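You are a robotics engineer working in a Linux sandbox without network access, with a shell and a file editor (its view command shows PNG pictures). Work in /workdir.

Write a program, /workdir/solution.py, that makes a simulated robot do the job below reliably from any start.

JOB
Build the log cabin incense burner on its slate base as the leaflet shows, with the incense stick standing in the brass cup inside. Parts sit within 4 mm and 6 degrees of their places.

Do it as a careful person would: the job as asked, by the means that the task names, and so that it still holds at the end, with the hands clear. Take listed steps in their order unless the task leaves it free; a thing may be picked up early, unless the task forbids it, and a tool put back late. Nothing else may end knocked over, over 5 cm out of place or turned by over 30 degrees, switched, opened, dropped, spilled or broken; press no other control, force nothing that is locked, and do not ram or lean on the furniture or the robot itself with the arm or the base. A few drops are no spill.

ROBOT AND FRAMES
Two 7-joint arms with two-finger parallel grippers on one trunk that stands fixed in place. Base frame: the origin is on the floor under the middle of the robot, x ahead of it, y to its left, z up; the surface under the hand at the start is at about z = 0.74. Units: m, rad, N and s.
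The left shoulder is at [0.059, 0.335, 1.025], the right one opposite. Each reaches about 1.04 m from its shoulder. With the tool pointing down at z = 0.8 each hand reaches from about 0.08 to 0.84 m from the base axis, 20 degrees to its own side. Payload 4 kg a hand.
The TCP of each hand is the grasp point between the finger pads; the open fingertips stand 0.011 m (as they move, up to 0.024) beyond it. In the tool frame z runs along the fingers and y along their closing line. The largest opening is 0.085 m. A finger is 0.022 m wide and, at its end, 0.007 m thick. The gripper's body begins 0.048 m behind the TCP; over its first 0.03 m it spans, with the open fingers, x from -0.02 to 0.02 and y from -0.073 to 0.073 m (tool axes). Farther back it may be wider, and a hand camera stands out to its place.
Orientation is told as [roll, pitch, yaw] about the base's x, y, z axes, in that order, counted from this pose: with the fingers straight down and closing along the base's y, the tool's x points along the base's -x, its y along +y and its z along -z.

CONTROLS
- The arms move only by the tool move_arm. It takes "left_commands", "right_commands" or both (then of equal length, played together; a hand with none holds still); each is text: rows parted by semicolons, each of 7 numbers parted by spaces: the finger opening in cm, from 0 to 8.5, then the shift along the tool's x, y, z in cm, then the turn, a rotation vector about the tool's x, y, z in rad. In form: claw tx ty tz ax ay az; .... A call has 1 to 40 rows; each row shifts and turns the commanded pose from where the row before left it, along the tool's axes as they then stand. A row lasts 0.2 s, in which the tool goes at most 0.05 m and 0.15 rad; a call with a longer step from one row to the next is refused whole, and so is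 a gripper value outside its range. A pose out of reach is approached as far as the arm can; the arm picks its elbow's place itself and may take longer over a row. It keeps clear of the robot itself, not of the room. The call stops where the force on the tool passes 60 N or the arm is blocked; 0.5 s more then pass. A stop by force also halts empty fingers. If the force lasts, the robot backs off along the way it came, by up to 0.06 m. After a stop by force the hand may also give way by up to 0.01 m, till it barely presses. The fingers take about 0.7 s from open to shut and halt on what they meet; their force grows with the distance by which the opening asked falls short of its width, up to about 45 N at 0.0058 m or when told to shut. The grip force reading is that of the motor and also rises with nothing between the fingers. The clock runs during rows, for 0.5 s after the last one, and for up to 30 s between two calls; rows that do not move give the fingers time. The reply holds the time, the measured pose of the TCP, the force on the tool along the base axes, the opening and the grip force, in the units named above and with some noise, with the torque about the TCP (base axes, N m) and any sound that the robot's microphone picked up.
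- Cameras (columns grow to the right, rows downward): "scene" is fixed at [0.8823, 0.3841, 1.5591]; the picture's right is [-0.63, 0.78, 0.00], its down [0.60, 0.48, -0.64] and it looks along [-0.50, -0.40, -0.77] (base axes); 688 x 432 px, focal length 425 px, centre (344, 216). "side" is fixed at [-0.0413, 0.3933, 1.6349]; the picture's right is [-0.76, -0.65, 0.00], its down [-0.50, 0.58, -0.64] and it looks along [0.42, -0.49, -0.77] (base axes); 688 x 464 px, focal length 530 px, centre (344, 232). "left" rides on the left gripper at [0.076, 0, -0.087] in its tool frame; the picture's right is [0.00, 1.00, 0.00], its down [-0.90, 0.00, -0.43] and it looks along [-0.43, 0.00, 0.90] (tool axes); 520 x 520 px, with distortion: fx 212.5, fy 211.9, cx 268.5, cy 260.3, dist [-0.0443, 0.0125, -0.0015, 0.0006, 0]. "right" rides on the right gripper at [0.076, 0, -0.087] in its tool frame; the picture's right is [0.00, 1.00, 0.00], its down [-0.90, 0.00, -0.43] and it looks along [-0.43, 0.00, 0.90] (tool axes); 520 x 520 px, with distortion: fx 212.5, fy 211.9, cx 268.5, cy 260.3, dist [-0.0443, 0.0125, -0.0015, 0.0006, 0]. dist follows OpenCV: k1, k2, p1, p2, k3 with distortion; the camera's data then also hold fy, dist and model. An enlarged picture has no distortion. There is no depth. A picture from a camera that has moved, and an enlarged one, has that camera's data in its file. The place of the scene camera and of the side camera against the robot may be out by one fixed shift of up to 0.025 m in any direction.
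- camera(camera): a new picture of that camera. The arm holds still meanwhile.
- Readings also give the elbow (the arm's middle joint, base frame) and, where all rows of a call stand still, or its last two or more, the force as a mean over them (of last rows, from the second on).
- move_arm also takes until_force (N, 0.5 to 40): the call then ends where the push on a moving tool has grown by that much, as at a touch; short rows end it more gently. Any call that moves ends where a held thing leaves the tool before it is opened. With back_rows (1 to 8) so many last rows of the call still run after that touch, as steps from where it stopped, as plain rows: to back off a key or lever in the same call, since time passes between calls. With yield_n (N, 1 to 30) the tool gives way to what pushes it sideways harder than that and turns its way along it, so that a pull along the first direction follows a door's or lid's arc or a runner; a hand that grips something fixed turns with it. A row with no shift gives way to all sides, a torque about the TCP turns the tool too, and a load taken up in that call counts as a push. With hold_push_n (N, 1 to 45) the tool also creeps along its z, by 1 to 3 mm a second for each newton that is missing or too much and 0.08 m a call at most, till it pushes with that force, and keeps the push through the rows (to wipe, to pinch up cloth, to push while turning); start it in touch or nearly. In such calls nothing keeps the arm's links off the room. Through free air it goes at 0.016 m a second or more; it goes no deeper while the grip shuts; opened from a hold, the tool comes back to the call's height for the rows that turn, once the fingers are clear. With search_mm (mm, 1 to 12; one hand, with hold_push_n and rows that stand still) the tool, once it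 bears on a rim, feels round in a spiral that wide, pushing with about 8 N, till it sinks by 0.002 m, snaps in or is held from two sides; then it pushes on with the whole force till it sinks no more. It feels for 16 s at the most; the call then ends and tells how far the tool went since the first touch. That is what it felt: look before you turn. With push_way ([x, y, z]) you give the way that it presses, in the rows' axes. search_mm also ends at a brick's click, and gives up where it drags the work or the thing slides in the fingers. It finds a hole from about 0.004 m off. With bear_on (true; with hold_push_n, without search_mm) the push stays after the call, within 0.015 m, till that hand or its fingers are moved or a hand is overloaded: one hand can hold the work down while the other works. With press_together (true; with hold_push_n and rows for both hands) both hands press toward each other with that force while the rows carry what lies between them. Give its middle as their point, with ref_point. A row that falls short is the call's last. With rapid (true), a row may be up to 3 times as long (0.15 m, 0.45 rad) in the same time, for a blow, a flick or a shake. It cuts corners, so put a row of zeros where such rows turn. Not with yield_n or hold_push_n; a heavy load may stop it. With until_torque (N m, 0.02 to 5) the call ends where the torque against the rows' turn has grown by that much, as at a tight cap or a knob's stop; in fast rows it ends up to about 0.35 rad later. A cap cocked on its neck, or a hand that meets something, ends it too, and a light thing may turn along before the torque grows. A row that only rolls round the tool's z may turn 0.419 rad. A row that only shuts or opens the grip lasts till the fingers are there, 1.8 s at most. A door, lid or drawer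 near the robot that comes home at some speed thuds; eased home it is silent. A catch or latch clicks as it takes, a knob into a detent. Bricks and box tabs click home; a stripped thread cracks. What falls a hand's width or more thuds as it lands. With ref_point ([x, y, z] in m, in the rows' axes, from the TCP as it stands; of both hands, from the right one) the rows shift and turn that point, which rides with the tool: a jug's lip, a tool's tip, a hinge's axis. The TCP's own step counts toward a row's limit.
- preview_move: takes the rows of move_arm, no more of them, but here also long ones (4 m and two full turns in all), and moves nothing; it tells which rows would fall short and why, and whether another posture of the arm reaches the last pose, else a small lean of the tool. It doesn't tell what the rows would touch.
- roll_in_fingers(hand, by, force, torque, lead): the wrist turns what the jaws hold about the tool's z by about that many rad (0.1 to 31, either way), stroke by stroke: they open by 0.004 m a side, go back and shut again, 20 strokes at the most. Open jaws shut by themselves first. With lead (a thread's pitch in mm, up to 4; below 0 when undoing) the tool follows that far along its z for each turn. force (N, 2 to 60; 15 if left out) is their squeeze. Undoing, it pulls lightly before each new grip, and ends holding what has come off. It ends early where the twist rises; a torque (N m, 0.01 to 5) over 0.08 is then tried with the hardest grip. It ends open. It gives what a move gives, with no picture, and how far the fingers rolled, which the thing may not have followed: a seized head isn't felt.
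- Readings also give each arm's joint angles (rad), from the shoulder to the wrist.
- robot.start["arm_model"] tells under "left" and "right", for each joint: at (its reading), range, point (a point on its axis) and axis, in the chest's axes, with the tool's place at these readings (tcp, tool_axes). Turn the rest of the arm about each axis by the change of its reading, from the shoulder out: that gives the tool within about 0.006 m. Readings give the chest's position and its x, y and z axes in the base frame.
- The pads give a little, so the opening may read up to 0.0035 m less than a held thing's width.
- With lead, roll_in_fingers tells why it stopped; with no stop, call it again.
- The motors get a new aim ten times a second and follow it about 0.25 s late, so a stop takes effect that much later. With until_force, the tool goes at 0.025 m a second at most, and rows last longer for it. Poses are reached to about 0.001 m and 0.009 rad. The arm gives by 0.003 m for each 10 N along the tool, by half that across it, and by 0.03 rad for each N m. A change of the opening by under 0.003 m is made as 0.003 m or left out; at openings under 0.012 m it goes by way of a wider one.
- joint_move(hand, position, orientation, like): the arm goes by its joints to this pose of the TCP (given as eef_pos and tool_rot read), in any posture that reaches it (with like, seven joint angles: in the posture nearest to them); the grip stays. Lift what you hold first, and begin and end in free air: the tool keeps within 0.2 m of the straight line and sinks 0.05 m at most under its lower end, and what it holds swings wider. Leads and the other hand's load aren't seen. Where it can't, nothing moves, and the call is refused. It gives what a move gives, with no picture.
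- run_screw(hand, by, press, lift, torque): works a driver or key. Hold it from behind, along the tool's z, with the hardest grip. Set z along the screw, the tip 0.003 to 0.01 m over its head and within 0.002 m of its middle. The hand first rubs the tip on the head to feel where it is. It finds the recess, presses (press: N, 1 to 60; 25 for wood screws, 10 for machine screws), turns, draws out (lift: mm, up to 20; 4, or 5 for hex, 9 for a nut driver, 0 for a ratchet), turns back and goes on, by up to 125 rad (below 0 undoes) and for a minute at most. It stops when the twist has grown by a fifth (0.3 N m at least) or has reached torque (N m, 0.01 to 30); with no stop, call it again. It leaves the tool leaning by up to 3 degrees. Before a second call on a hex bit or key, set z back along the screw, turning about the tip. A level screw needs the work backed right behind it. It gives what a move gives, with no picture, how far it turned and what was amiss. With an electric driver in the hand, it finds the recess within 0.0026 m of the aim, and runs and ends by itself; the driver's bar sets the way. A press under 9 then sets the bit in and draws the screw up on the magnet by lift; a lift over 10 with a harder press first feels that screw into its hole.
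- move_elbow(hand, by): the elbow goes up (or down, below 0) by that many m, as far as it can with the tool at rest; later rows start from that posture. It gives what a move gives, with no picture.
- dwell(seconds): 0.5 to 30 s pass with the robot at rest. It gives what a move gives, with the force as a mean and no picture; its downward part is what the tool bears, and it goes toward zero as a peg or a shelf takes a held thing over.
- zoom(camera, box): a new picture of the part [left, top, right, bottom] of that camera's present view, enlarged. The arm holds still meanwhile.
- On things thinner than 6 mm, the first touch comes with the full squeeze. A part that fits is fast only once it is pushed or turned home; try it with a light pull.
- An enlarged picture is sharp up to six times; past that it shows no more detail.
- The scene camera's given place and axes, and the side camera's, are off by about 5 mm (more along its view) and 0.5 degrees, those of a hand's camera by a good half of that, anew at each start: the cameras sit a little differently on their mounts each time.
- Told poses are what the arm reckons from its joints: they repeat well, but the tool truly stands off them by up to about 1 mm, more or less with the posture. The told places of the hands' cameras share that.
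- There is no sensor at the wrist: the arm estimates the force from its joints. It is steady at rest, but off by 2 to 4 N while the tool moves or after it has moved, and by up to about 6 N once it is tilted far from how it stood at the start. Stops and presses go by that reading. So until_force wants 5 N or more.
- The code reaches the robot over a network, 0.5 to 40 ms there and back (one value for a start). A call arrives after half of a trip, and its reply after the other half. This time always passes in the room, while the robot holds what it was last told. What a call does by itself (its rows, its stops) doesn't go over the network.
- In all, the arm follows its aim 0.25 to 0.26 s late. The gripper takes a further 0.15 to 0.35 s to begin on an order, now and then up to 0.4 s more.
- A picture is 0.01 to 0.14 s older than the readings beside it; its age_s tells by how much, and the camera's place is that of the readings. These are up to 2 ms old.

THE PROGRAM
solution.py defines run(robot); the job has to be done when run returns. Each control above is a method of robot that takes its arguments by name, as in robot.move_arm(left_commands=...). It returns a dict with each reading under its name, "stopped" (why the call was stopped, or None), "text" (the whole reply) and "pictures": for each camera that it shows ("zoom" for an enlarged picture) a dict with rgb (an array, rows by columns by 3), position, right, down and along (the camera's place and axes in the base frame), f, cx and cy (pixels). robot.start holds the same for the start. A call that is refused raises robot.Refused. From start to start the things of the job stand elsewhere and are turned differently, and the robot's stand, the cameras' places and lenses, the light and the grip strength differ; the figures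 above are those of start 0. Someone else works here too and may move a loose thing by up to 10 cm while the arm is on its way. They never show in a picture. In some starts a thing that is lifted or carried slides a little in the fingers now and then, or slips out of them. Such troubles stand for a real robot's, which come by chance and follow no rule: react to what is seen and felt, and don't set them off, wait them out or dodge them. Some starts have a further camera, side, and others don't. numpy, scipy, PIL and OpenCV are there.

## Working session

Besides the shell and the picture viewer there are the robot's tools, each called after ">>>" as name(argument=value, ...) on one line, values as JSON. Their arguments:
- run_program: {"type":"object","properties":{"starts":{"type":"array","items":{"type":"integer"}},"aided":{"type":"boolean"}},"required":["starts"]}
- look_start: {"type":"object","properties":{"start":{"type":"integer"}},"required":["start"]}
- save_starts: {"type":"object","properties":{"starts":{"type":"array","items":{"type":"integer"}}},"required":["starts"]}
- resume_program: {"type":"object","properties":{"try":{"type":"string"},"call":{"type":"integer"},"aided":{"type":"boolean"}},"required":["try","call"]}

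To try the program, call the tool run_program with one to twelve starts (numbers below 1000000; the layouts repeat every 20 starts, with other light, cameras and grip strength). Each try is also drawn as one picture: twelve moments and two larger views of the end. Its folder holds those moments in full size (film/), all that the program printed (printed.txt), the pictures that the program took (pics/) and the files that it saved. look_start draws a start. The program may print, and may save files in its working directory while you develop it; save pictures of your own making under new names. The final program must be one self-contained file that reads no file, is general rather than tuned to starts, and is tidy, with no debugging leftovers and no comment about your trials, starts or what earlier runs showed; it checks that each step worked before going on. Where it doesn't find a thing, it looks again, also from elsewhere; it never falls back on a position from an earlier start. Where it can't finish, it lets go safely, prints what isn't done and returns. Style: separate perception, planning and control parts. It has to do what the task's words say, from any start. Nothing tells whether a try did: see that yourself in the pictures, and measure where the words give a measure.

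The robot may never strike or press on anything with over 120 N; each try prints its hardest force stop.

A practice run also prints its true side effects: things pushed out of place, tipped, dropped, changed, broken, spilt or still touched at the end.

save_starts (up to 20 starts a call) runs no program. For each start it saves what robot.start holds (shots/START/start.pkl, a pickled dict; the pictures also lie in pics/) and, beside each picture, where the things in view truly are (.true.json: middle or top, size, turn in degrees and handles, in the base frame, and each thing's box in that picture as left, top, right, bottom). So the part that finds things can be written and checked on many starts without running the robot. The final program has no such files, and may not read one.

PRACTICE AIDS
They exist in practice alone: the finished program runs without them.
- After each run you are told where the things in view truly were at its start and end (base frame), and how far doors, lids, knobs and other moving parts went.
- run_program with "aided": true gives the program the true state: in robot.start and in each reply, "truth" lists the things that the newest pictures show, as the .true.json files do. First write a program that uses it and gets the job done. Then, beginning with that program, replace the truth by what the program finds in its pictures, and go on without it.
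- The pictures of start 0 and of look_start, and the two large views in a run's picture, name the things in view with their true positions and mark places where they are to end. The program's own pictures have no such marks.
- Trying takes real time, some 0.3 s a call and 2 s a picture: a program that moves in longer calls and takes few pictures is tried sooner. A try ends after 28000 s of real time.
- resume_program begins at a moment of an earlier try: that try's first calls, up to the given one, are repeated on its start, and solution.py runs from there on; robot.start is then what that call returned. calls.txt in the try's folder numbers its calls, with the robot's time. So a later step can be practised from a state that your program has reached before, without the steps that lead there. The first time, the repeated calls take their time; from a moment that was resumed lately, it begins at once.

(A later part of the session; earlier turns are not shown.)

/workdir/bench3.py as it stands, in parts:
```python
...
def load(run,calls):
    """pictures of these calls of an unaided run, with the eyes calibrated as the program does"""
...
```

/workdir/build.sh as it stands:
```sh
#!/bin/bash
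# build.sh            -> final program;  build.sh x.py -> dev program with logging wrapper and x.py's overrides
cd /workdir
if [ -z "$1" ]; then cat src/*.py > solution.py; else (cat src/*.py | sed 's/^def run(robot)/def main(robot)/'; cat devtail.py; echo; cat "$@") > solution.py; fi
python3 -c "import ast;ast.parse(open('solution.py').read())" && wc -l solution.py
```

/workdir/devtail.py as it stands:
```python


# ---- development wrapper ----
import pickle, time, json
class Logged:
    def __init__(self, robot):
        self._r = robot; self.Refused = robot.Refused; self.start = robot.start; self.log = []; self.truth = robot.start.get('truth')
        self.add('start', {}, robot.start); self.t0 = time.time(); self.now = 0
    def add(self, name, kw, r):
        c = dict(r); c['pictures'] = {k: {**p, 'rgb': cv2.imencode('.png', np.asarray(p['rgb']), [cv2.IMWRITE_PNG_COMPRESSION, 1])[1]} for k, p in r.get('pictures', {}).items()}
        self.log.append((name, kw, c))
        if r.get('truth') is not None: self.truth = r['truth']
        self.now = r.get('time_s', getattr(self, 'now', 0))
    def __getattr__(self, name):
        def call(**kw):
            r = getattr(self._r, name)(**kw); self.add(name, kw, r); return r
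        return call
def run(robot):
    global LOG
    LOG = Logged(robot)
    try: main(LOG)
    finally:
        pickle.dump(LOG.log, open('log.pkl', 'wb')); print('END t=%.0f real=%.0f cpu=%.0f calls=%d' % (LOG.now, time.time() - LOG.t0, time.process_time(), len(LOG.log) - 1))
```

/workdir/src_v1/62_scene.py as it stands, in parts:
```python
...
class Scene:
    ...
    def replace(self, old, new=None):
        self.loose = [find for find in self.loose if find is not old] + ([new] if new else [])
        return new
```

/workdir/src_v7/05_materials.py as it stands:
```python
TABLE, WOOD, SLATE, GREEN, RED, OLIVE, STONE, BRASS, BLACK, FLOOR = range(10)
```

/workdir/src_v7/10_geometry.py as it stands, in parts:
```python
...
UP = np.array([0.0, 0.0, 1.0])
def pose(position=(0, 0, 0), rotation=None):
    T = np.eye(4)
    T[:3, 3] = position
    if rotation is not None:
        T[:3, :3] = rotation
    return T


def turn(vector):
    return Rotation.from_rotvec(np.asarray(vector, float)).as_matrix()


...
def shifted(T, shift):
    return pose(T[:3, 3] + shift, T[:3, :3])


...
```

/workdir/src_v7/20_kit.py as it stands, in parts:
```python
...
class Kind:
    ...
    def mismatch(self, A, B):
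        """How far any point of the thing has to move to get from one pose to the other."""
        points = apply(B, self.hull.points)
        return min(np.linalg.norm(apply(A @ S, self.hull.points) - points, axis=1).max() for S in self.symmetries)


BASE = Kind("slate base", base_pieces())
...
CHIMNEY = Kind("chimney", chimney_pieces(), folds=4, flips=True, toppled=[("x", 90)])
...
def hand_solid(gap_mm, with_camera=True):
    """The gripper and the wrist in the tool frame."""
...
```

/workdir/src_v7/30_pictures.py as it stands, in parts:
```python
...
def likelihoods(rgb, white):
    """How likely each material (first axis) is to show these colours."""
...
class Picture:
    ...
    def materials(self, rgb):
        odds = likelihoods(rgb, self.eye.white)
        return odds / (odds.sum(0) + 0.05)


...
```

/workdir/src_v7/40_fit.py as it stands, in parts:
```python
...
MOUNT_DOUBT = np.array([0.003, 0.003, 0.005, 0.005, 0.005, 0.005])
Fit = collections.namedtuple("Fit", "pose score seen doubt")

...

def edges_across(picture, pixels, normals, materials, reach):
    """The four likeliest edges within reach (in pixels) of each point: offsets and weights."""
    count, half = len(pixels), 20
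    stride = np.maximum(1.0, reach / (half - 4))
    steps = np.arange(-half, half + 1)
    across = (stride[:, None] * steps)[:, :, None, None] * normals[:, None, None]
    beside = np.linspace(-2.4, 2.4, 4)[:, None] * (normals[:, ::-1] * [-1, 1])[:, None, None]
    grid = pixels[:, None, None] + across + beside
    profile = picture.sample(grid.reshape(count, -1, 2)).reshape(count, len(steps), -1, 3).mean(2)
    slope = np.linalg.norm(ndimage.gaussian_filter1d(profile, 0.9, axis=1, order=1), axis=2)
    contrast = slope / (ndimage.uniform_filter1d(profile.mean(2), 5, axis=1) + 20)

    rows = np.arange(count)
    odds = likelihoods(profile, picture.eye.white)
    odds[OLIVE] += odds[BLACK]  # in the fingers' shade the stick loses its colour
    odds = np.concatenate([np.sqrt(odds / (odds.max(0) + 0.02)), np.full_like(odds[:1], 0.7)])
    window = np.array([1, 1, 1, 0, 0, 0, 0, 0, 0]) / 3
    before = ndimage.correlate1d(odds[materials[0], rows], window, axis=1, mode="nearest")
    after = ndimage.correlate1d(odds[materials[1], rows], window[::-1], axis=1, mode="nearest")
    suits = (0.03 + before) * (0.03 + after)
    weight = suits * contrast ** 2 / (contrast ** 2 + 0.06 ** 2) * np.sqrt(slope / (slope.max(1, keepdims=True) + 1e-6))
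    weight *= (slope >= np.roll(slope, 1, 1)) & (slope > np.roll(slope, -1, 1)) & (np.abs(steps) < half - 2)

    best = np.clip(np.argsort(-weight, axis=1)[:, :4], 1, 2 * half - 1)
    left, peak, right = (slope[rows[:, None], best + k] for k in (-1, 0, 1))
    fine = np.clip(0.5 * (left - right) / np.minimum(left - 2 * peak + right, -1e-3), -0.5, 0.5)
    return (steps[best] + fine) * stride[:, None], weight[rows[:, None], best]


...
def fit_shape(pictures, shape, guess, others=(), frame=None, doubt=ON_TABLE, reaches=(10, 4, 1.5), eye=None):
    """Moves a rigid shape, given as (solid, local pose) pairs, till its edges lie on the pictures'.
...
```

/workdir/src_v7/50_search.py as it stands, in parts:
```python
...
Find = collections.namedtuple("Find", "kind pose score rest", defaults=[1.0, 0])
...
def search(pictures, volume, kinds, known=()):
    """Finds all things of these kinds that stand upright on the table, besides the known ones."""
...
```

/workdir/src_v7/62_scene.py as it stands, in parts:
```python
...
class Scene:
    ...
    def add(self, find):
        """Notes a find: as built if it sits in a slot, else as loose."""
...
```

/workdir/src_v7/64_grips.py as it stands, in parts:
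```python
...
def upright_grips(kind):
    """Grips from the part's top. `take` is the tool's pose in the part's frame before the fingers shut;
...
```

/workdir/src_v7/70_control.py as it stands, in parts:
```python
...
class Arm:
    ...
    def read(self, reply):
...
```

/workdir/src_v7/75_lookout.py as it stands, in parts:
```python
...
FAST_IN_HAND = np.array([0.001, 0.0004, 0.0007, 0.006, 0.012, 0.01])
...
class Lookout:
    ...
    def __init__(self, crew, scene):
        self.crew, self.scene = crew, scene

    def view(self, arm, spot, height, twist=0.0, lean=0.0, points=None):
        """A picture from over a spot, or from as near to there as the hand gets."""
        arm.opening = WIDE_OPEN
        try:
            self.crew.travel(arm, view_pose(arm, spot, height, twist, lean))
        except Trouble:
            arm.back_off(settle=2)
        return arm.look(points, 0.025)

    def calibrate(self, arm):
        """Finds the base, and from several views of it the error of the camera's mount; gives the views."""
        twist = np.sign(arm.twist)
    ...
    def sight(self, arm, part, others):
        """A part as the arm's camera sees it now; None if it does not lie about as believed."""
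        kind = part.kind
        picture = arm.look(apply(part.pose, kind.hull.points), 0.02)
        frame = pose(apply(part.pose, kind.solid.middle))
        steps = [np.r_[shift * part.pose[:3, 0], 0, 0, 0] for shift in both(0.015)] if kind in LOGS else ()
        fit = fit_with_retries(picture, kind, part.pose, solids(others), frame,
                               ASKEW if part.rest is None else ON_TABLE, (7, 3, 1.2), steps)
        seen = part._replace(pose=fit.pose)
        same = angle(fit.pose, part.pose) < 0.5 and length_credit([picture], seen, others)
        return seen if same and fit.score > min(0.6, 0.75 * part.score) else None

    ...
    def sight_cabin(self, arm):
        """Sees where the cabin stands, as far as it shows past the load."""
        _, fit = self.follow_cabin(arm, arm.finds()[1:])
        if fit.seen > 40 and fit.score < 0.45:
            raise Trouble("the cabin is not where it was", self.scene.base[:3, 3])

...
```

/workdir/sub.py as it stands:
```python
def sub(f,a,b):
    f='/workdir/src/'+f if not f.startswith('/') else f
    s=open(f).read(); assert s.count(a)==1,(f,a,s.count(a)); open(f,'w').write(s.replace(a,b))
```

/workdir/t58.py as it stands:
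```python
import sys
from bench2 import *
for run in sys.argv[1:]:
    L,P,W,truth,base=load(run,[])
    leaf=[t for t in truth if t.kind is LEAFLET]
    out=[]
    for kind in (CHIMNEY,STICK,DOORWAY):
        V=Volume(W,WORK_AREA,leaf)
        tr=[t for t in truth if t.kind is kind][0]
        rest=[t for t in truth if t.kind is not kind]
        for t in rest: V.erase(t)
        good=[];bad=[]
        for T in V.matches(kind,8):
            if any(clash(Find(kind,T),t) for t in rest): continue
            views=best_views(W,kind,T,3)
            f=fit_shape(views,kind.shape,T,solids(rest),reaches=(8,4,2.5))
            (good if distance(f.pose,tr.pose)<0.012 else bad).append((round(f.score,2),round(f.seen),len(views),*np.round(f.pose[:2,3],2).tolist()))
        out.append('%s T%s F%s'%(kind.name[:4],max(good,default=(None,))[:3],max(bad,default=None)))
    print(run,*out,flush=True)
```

View /tmp/m.png

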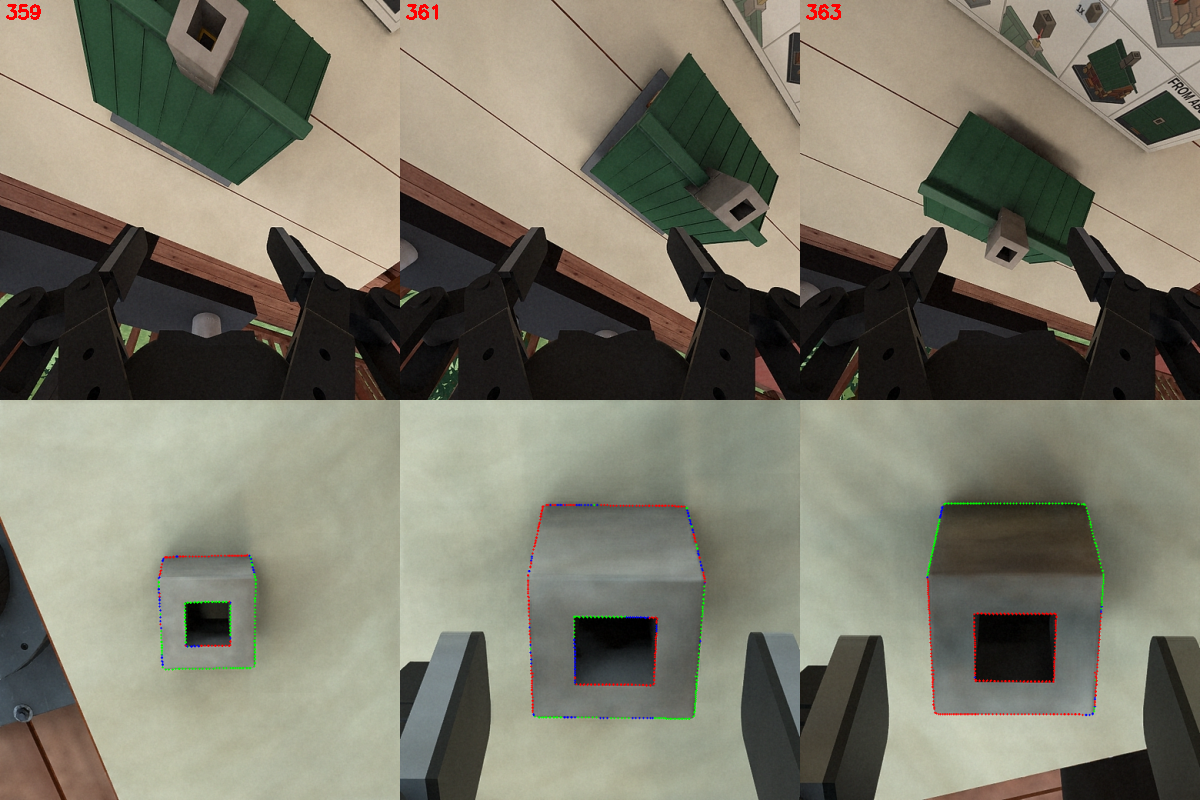

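```bash
cd /workdir; cat > margins.py <<'E'
import re,sys,glob,collections,numpy as np
D=collections.defaultdict(list)
for pat in sys.argv[1:]:
  for f in sorted(glob.glob(f'runs/{pat}/trace.txt')):
    best={}
    lines=open(f).read().split('\n')
    loads={m[1] for l in lines if (m:=re.search(r'#(\d+) +fit sight_load',l))}
    for l in lines:
        m=re.search(r'#(\d+) +fit (\w+) ([a-z ]+) s([\d.]+) n(\d+)',l)
        if m:
            st='load' if m[1] in loads else m[2]
            if st=='follow_cabin' and int(m[5])<=40: continue
            k=(st,m[3],m[1]); best[k]=max(best.get(k,0),float(m[4]))
    for (st,kind,c),s in best.items(): D[st,kind].append((s,f.split('/')[1].replace('_start','/')+'#'+c))
for k,v in sorted(D.items()):
    v.sort(); s=[x for x,_ in v]; seen=set(); low=[]
    for x,n in v:
        if n.split('#')[0] not in seen: seen.add(n.split('#')[0]); low.append('%.2f %s'%(x,n))
    print(*k,len(v),'med %.2f p5 %.2f |'%(np.median(s),np.percentile(s,5)),*low[:5])
E
python margins.py '027_*' '028_*' '029_*'
```

```text
calibrate slate base 72 med 0.97 p5 0.96 | 0.94 029/118#24 0.95 027/93#24 0.96 027/91#24 0.96 027/98#24 0.96 029/113#24
fit_with_ret chimney 105 med 0.97 p5 0.44 | 0.39 029/114#528 0.74 028/100#299 0.80 029/118#276 0.86 029/113#275 0.90 028/103#288
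fit_with_ret doorway 74 med 0.98 p5 0.95 | 0.91 029/112#189 0.94 029/113#189 0.95 027/93#220 0.96 027/81#187 0.96 028/101#187
fit_with_ret gable 154 med 0.98 p5 0.94 | 0.85 028/109#369 0.89 028/102#245 0.90 027/89#295 0.94 027/92#221 0.94 029/112#221
fit_with_ret incense stick 76 med 0.97 p5 0.94 | 0.87 028/105#34 0.88 027/86#36 0.88 029/112#34 0.94 027/90#33 0.94 028/102#32
fit_with_ret long log 334 med 0.98 p5 0.86 | 0.72 028/109#269 0.76 028/107#182 0.77 027/96#83 0.78 029/116#236 0.79 028/105#100
fit_with_ret roof 81 med 0.94 p5 0.89 | 0.25 029/115#344 0.88 027/90#262 0.88 027/91#363 0.89 029/120#263 0.90 028/107#291
fit_with_ret short log 324 med 0.99 p5 0.94 | 0.02 027/94#68 0.02 029/116#147 0.02 029/123#52 0.04 027/93#51 0.04 028/107#128
fitted slate base 115 med 0.87 p5 0.78 | 0.70 027/93#400 0.74 029/123#350 0.77 028/108#246 0.77 029/115#302 0.78 029/112#246
follow_cabin roof 102 med 0.96 p5 0.88 | 0.82 027/98#282 0.85 028/109#452 0.85 028/111#296 0.87 028/110#288 0.88 028/100#305
follow_cabin slate base 1364 med 0.90 p5 0.76 | 0.16 028/104#302 0.19 028/107#304 0.26 027/98#272 0.28 029/113#271 0.48 027/88#271
load chimney 102 med 0.96 p5 0.65 | 0.48 028/100#302 0.57 028/108#283 0.60 029/113#278 0.64 029/118#279 0.65 029/115#386
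load doorway 111 med 0.96 p5 0.85 | 0.75 029/123#275 0.76 027/91#297 0.76 028/111#198 0.77 028/104#225 0.79 028/109#361
load gable 223 med 0.94 p5 0.85 | 0.81 029/115#215 0.82 028/107#241 0.82 028/108#228 0.84 028/102#272 0.85 027/84#215
load incense stick 113 med 0.95 p5 0.92 | 0.72 027/86#39 0.88 028/101#40 0.89 027/81#40 0.89 029/121#40 0.90 028/104#39
load long log 469 med 0.95 p5 0.84 | 0.68 028/108#179 0.75 027/93#195 0.77 029/113#162 0.77 029/123#257 0.78 027/94#198
load roof 112 med 0.95 p5 0.89 | 0.86 028/108#263 0.87 027/96#270 0.87 029/116#432 0.88 027/88#263 0.89 027/91#368
load short log 448 med 0.97 p5 0.93 | 0.83 027/86#147 0.85 028/107#172 0.86 028/106#145 0.86 029/121#198 0.88 027/96#145
survey slate base 48 med 0.96 p5 0.95 | 0.94 028/106#15 0.94 029/123#15 0.95 028/101#15 0.95 028/103#15 0.95 028/107#30
```

```bash
cd /workdir; export OMP_NUM_THREADS=1; cat > /tmp/e.py <<'E'
import sys; sys.path.insert(0,'/workdir')
from sub import sub
sub('40_fit.py','''    rows = np.arange(count)
    odds = likelihoods(profile, picture.eye.white)
    odds[OLIVE] += odds[BLACK]  # in the fingers' shade the stick loses its colour
    odds = np.concatenate([np.sqrt(odds / (odds.max(0) + 0.02)), np.full_like(odds[:1], 0.7)])
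    window = np.array([1, 1, 1, 0, 0, 0, 0, 0, 0]) / 3
    before = ndimage.correlate1d(odds[materials[0], rows], window, axis=1, mode="nearest")
    after = ndimage.correlate1d(odds[materials[1], rows], window[::-1], axis=1, mode="nearest")
    suits = (0.03 + before) * (0.03 + after)
    weight =''','''    rows = np.arange(count)
    suits = np.max([suitability(profile, materials, picture.eye.white * tint) for tint in LIGHTS], 0)
    weight =''')
sub('40_fit.py','''def edges_across(''','''def suitability(profile, materials, white):
    """For each place on each profile of colours: how well those before and after it suit the two materials."""
    rows = np.arange(len(profile))
    odds = likelihoods(profile, white)
    odds[OLIVE] += odds[BLACK]  # in the fingers' shade the stick loses its colour
    odds = np.concatenate([np.sqrt(odds / (odds.max(0) + 0.02)), np.full_like(odds[:1], 0.7)])
    window = np.array([1, 1, 1, 0, 0, 0, 0, 0, 0]) / 3
    before = ndimage.correlate1d(odds[materials[0], rows], window, axis=1, mode="nearest")
    after = ndimage.correlate1d(odds[materials[1], rows], window[::-1], axis=1, mode="nearest")
    return (0.03 + before) * (0.03 + after)


def edges_across(''')
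sub('40_fit.py','''Fit = collections''','''# The tints of the light: as on the open table, and bluer in the hand's shade.
LIGHTS = np.array([[1.0, 1.0, 1.0], [0.93, 1.0, 1.07]])
Fit = collections''')
E
python /tmp/e.py; cat > t62.py <<'E'
import bench3,dev,re
from bench3 import *
OPT={'one':[[1,1,1]],'blue':[[1,1,1],[.93,1,1.07]],'blue+':[[1,1,1],[.91,1,1.09]],'both':[[1,1,1],[.93,1,1.07],[1.06,1,.94]]}
cases={'029_start114':[274,276,303,528],'028_start100':[299,302],'028_start108':[283],'029_start113':[275,278],'029_start118':[276,279],'029_start115':[386]}
for run,calls in cases.items():
    dev.LIGHTS=np.array(OPT['one']); L,P,W,base=load(run,calls)
    m=re.findall(r'PICK \d+s \w+ chimney [\d.]+ \[(-?\d+) (-?\d+)',open(f'runs/{run}/trace.txt').read())[0]; xy=np.array(m,float)/1000
    for c in calls:
        p=P[c]; dev.LIGHTS=np.array(OPT['both']); held=np.abs(p.hand[0].high[1]-hand_solid(30,False).high[1])<0.002
        h=np.arctan2(p.tool[1,0],p.tool[0,0])
        T=p.tool@upright_grips(CHIMNEY)[0].load.held if held else pose((*xy,.74),turn(h*UP))
        T=fit_shape([p],CHIMNEY.shape,T,doubt=np.array([.005,.005,.003,.01,.01,.2]),reaches=(7,3,1.2)).pose; out=[]
        for k,v in OPT.items():
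            dev.LIGHTS=np.array(v); t=time.time(); f=fit_shape([p],CHIMNEY.shape,T,doubt=FAST_IN_HAND,reaches=(2.5,1.2)); t=time.time()-t
            g=fit_shape([p],CHIMNEY.shape,shifted(T,(0.012,0.009,0)),doubt=FAST_IN_HAND,reaches=(2.5,1.2)); out.append('%s %.2f (off %.2f, %.0fms)'%(k,f.score,g.score,t*1000))
        print(run,c,held,*out,flush=True)
E
python t62.py
```

```text
029_start114 274 False one 0.73 (off 0.08, 29ms) blue 0.98 (off 0.12, 38ms) blue+ 0.98 (off 0.13, 36ms) both 0.98 (off 0.12, 43ms)
029_start114 276 False one 0.47 (off 0.09, 56ms) blue 0.98 (off 0.12, 71ms) blue+ 0.99 (off 0.14, 75ms) both 0.98 (off 0.12, 88ms)
029_start114 303 False one 0.46 (off 0.13, 66ms) blue 0.99 (off 0.15, 81ms) blue+ 0.99 (off 0.15, 90ms) both 0.99 (off 0.16, 101ms)
029_start114 528 False one 0.39 (off 0.05, 61ms) blue 0.98 (off 0.09, 76ms) blue+ 0.98 (off 0.10, 75ms) both 0.98 (off 0.09, 87ms)
028_start100 299 False one 0.74 (off 0.19, 61ms) blue 0.98 (off 0.29, 74ms) blue+ 0.98 (off 0.30, 91ms) both 0.98 (off 0.29, 120ms)
028_start100 302 True one 0.47 (off 0.29, 85ms) blue 0.99 (off 0.50, 88ms) blue+ 0.99 (off 0.51, 84ms) both 0.99 (off 0.50, 102ms)
028_start108 283 True one 0.35 (off 0.10, 89ms) blue 0.69 (off 0.20, 91ms) blue+ 0.68 (off 0.22, 93ms) both 0.68 (off 0.20, 125ms)
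029_start113 275 False one 0.86 (off 0.22, 80ms) blue 0.98 (off 0.27, 90ms) blue+ 0.98 (off 0.27, 84ms) both 0.98 (off 0.27, 99ms)
029_start113 278 True one 0.60 (off 0.24, 71ms) blue 0.98 (off 0.37, 73ms) blue+ 0.98 (off 0.38, 65ms) both 0.98 (off 0.37, 88ms)
029_start118 276 False one 0.81 (off 0.17, 58ms) blue 0.99 (off 0.20, 66ms) blue+ 0.99 (off 0.20, 62ms) both 0.99 (off 0.21, 69ms)
029_start118 279 True one 0.69 (off 0.19, 57ms) blue 0.87 (off 0.21, 97ms) blue+ 0.89 (off 0.22, 92ms) both 0.87 (off 0.24, 95ms)
029_start115 386 True one 0.65 (off 0.31, 72ms) blue 0.98 (off 0.49, 81ms) blue+ 0.99 (off 0.49, 77ms) both 0.98 (off 0.50, 93ms)
```

```bash
cd /workdir; export OMP_NUM_THREADS=1; sed -i "s/if st=='follow_cabin' and int(m\[5\])<=40: continue/if st=='follow_cabin' and int(m[5])<=40: continue\n            if st=='follow_cabin' and str(int(m[1])-1) in loads: st='aim'/" margins.py; python margins.py '027_*' '028_*' '029_*' | grep "aim"; cat > /tmp/e.py <<'E'
import sys; sys.path.insert(0,'/workdir')
from sub import sub
sub('75_lookout.py','''        self.crew, self.scene = crew, scene

''','''        self.crew, self.scene = crew, scene
        self.misses = []

    def shows(self, find, score, least):
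        """Whether a thing shows well enough. One that was missed before, and then found again in the very
        same place, is only hard to see; it passes with half the score."""
        again = any(miss.kind is find.kind and find.kind.mismatch(miss.pose, find.pose) < 0.006 for miss in self.misses)
        if score > (least / 2 if again else least):
            return True
        self.misses.append(find)
        return False

''')
sub('75_lookout.py','''        return seen if same and fit.score > min(0.6, 0.75 * part.score) else None''','''        return seen if same and self.shows(part, fit.score, min(0.6, 0.75 * part.score)) else None''')
sub('75_lookout.py','''        if fit.seen > 40 and fit.score < 0.45:''','''        if fit.seen > 40 and not self.shows(Find(BASE, self.scene.base), fit.score, 0.45):''')
E
python /tmp/e.py; awk 'length>120' src/*.py; (python t58.py 027_start8{1,4,8,9} 027_start90 > /tmp/a.txt 2>&1 &  python t58.py 027_start9{1,3,6} 024_start{64,73} > /tmp/b.txt 2>&1; wait); cat /tmp/a.txt /tmp/b.txt; for s in 115 116 121 123; do echo "== $s"; grep "TROUBLE\|INSPECT.*False\|HANDOVER\|UNWIND\|LANDING\|PUSH\|move.*False" runs/029_start$s/trace.txt | cut -c1-120; done
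```

```text
aim roof 68 med 0.96 p5 0.89 | 0.82 027/98#282 0.85 028/109#452 0.87 028/111#289 0.88 028/100#305 0.90 028/106#283
aim slate base 869 med 0.89 p5 0.76 | 0.57 027/91#298 0.60 028/105#293 0.61 028/111#199 0.62 029/112#146 0.64 028/102#239
027_start81 chim T(0.58, 88, 3) F(0.31, 12, 1, 1.0, -0.44) ince T(0.68, 22, 3) FNone door T(0.84, 63, 3) FNone
027_start84 chim T(0.73, 73, 3) FNone ince T(0.7, 24, 3) FNone door T(0.8, 59, 3) FNone
027_start88 chim T(0.81, 90, 3) F(0.17, 36, 1, 0.94, -0.59) ince T(0.85, 24, 3) FNone door T(0.89, 80, 3) FNone
027_start89 chim T(0.84, 95, 3) F(0.3, 44, 2, 0.93, -0.51) ince T(0.89, 25, 3) FNone door T(0.81, 53, 3) FNone
027_start90 chim T(0.74, 101, 3) F(0.47, 12, 1, 0.98, -0.51) ince T(0.83, 21, 3) FNone door T(0.78, 74, 3) FNone
027_start91 chim T(0.79, 65, 3) F(0.26, 28, 1, 0.92, -0.58) ince T(0.85, 24, 3) FNone door T(0.89, 70, 3) F(0.27, 63, 3, 0.38, 0.01)
027_start93 chim T(0.72, 98, 3) F(0.24, 62, 2, 0.85, -0.48) ince T(0.64, 26, 3) FNone door T(0.7, 64, 3) FNone
027_start96 chim T(0.8, 108, 3) F(0.27, 20, 1, 0.97, -0.49) ince T(0.88, 22, 3) FNone door T(0.82, 61, 3) FNone
024_start64 chim T(0.82, 77, 3) F(0.24, 62, 2, 0.88, -0.49) ince T(0.69, 26, 3) FNone door T(0.87, 59, 3) FNone
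024_start73 chim T(0.76, 90, 3) F(0.18, 84, 3, 0.87, -0.42) ince T(0.77, 23, 3) FNone door T(0.7, 56, 3) FNone
== 115
 335.8 #228 TROUBLE the gable slipped out of the fingers [610 247 903] 2.0s after grasp ['stopped in row 8 (left hand): 
 375.6 #250 HANDOVER from left
 404.9 #263 LANDING 0s gable 1.00 [420 120 772] r0;
 516.7 #325 TROUBLE the roof slipped out of the fingers [647 -382 895] 1.6s after grasp ['stopped in row 5 (right hand):
 551.4 #344 TROUBLE the roof is not where it was [648 -381 740] 36.3s after grasp []
== 116
 133.8 #78   move left False stopped in row 3 (left hand): the force on the tool changed by as much as was asked; the c 
 149.9 #93 TROUBLE the long log slipped out of the fingers [561 301 840] 1.7s after grasp ['stopped in row 5 (left hand)
 233.7 #147 TROUBLE the short log is not where it was [515 -426 753] 23.9s after grasp []
 332.4 #204 LANDING 0s long log 1.00 [450 270 753] r0;
 405.1 #241 HANDOVER from left
 428.2 #254 LANDING 0s long log 1.00 [450 270 756] r0;
 476.8 #274 HANDOVER from left
 480.2 #275 TROUBLE the long log slipped out of the fingers [435 178 835] 3.4s after grasp ['stopped in row 10 (left han
 541.5 #303 HANDOVER from left
 570.6 #316 LANDING 0s long log 1.00 [480 -180 753] r0;
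 587.3 #321   move right False stopped in row 1 (right hand): the force on the tool changed by as much as was asked; the
== 121
 204.2 #125 TROUBLE the short log slipped out of the fingers [524 -54 857] 4.9s after grasp ['stopped in row 22 (left ha
 280.5 #155 LANDING 0s short log 1.00 [540 -180 753] r0;
 290.6 #159   move left False stopped in row 1 (left hand): the force on the tool changed by as much as was asked; the c
 405.9 #229 TROUBLE the long log slipped out of the fingers [462 256 857] 2.4s after grasp ['stopped in row 10 (left han
== 123
 103.0 #52 TROUBLE the short log is not where it was [528 -541 752] 19.3s after grasp []
 314.6 #201 TROUBLE the long log slipped out of the fingers [521 229 856] 1.8s after grasp ['stopped in row 5 (left hand
 368.4 #223 HANDOVER from left
 397.1 #236 LANDING 0s long log 1.00 [390 60 753] r0;
 484.5 #291 TROUBLE the gable slipped out of the fingers [651 167 904] 2.5s after grasp ['heard: thud', 'stopped in row 
```

```bash
cd /workdir; ./build.sh x_trace.py; rm -rf src_v7; cp -r src src_v7; rm -rf runs/00[1-9]_* runs/01[0-9]_*
```

```text
2264 solution.py
```

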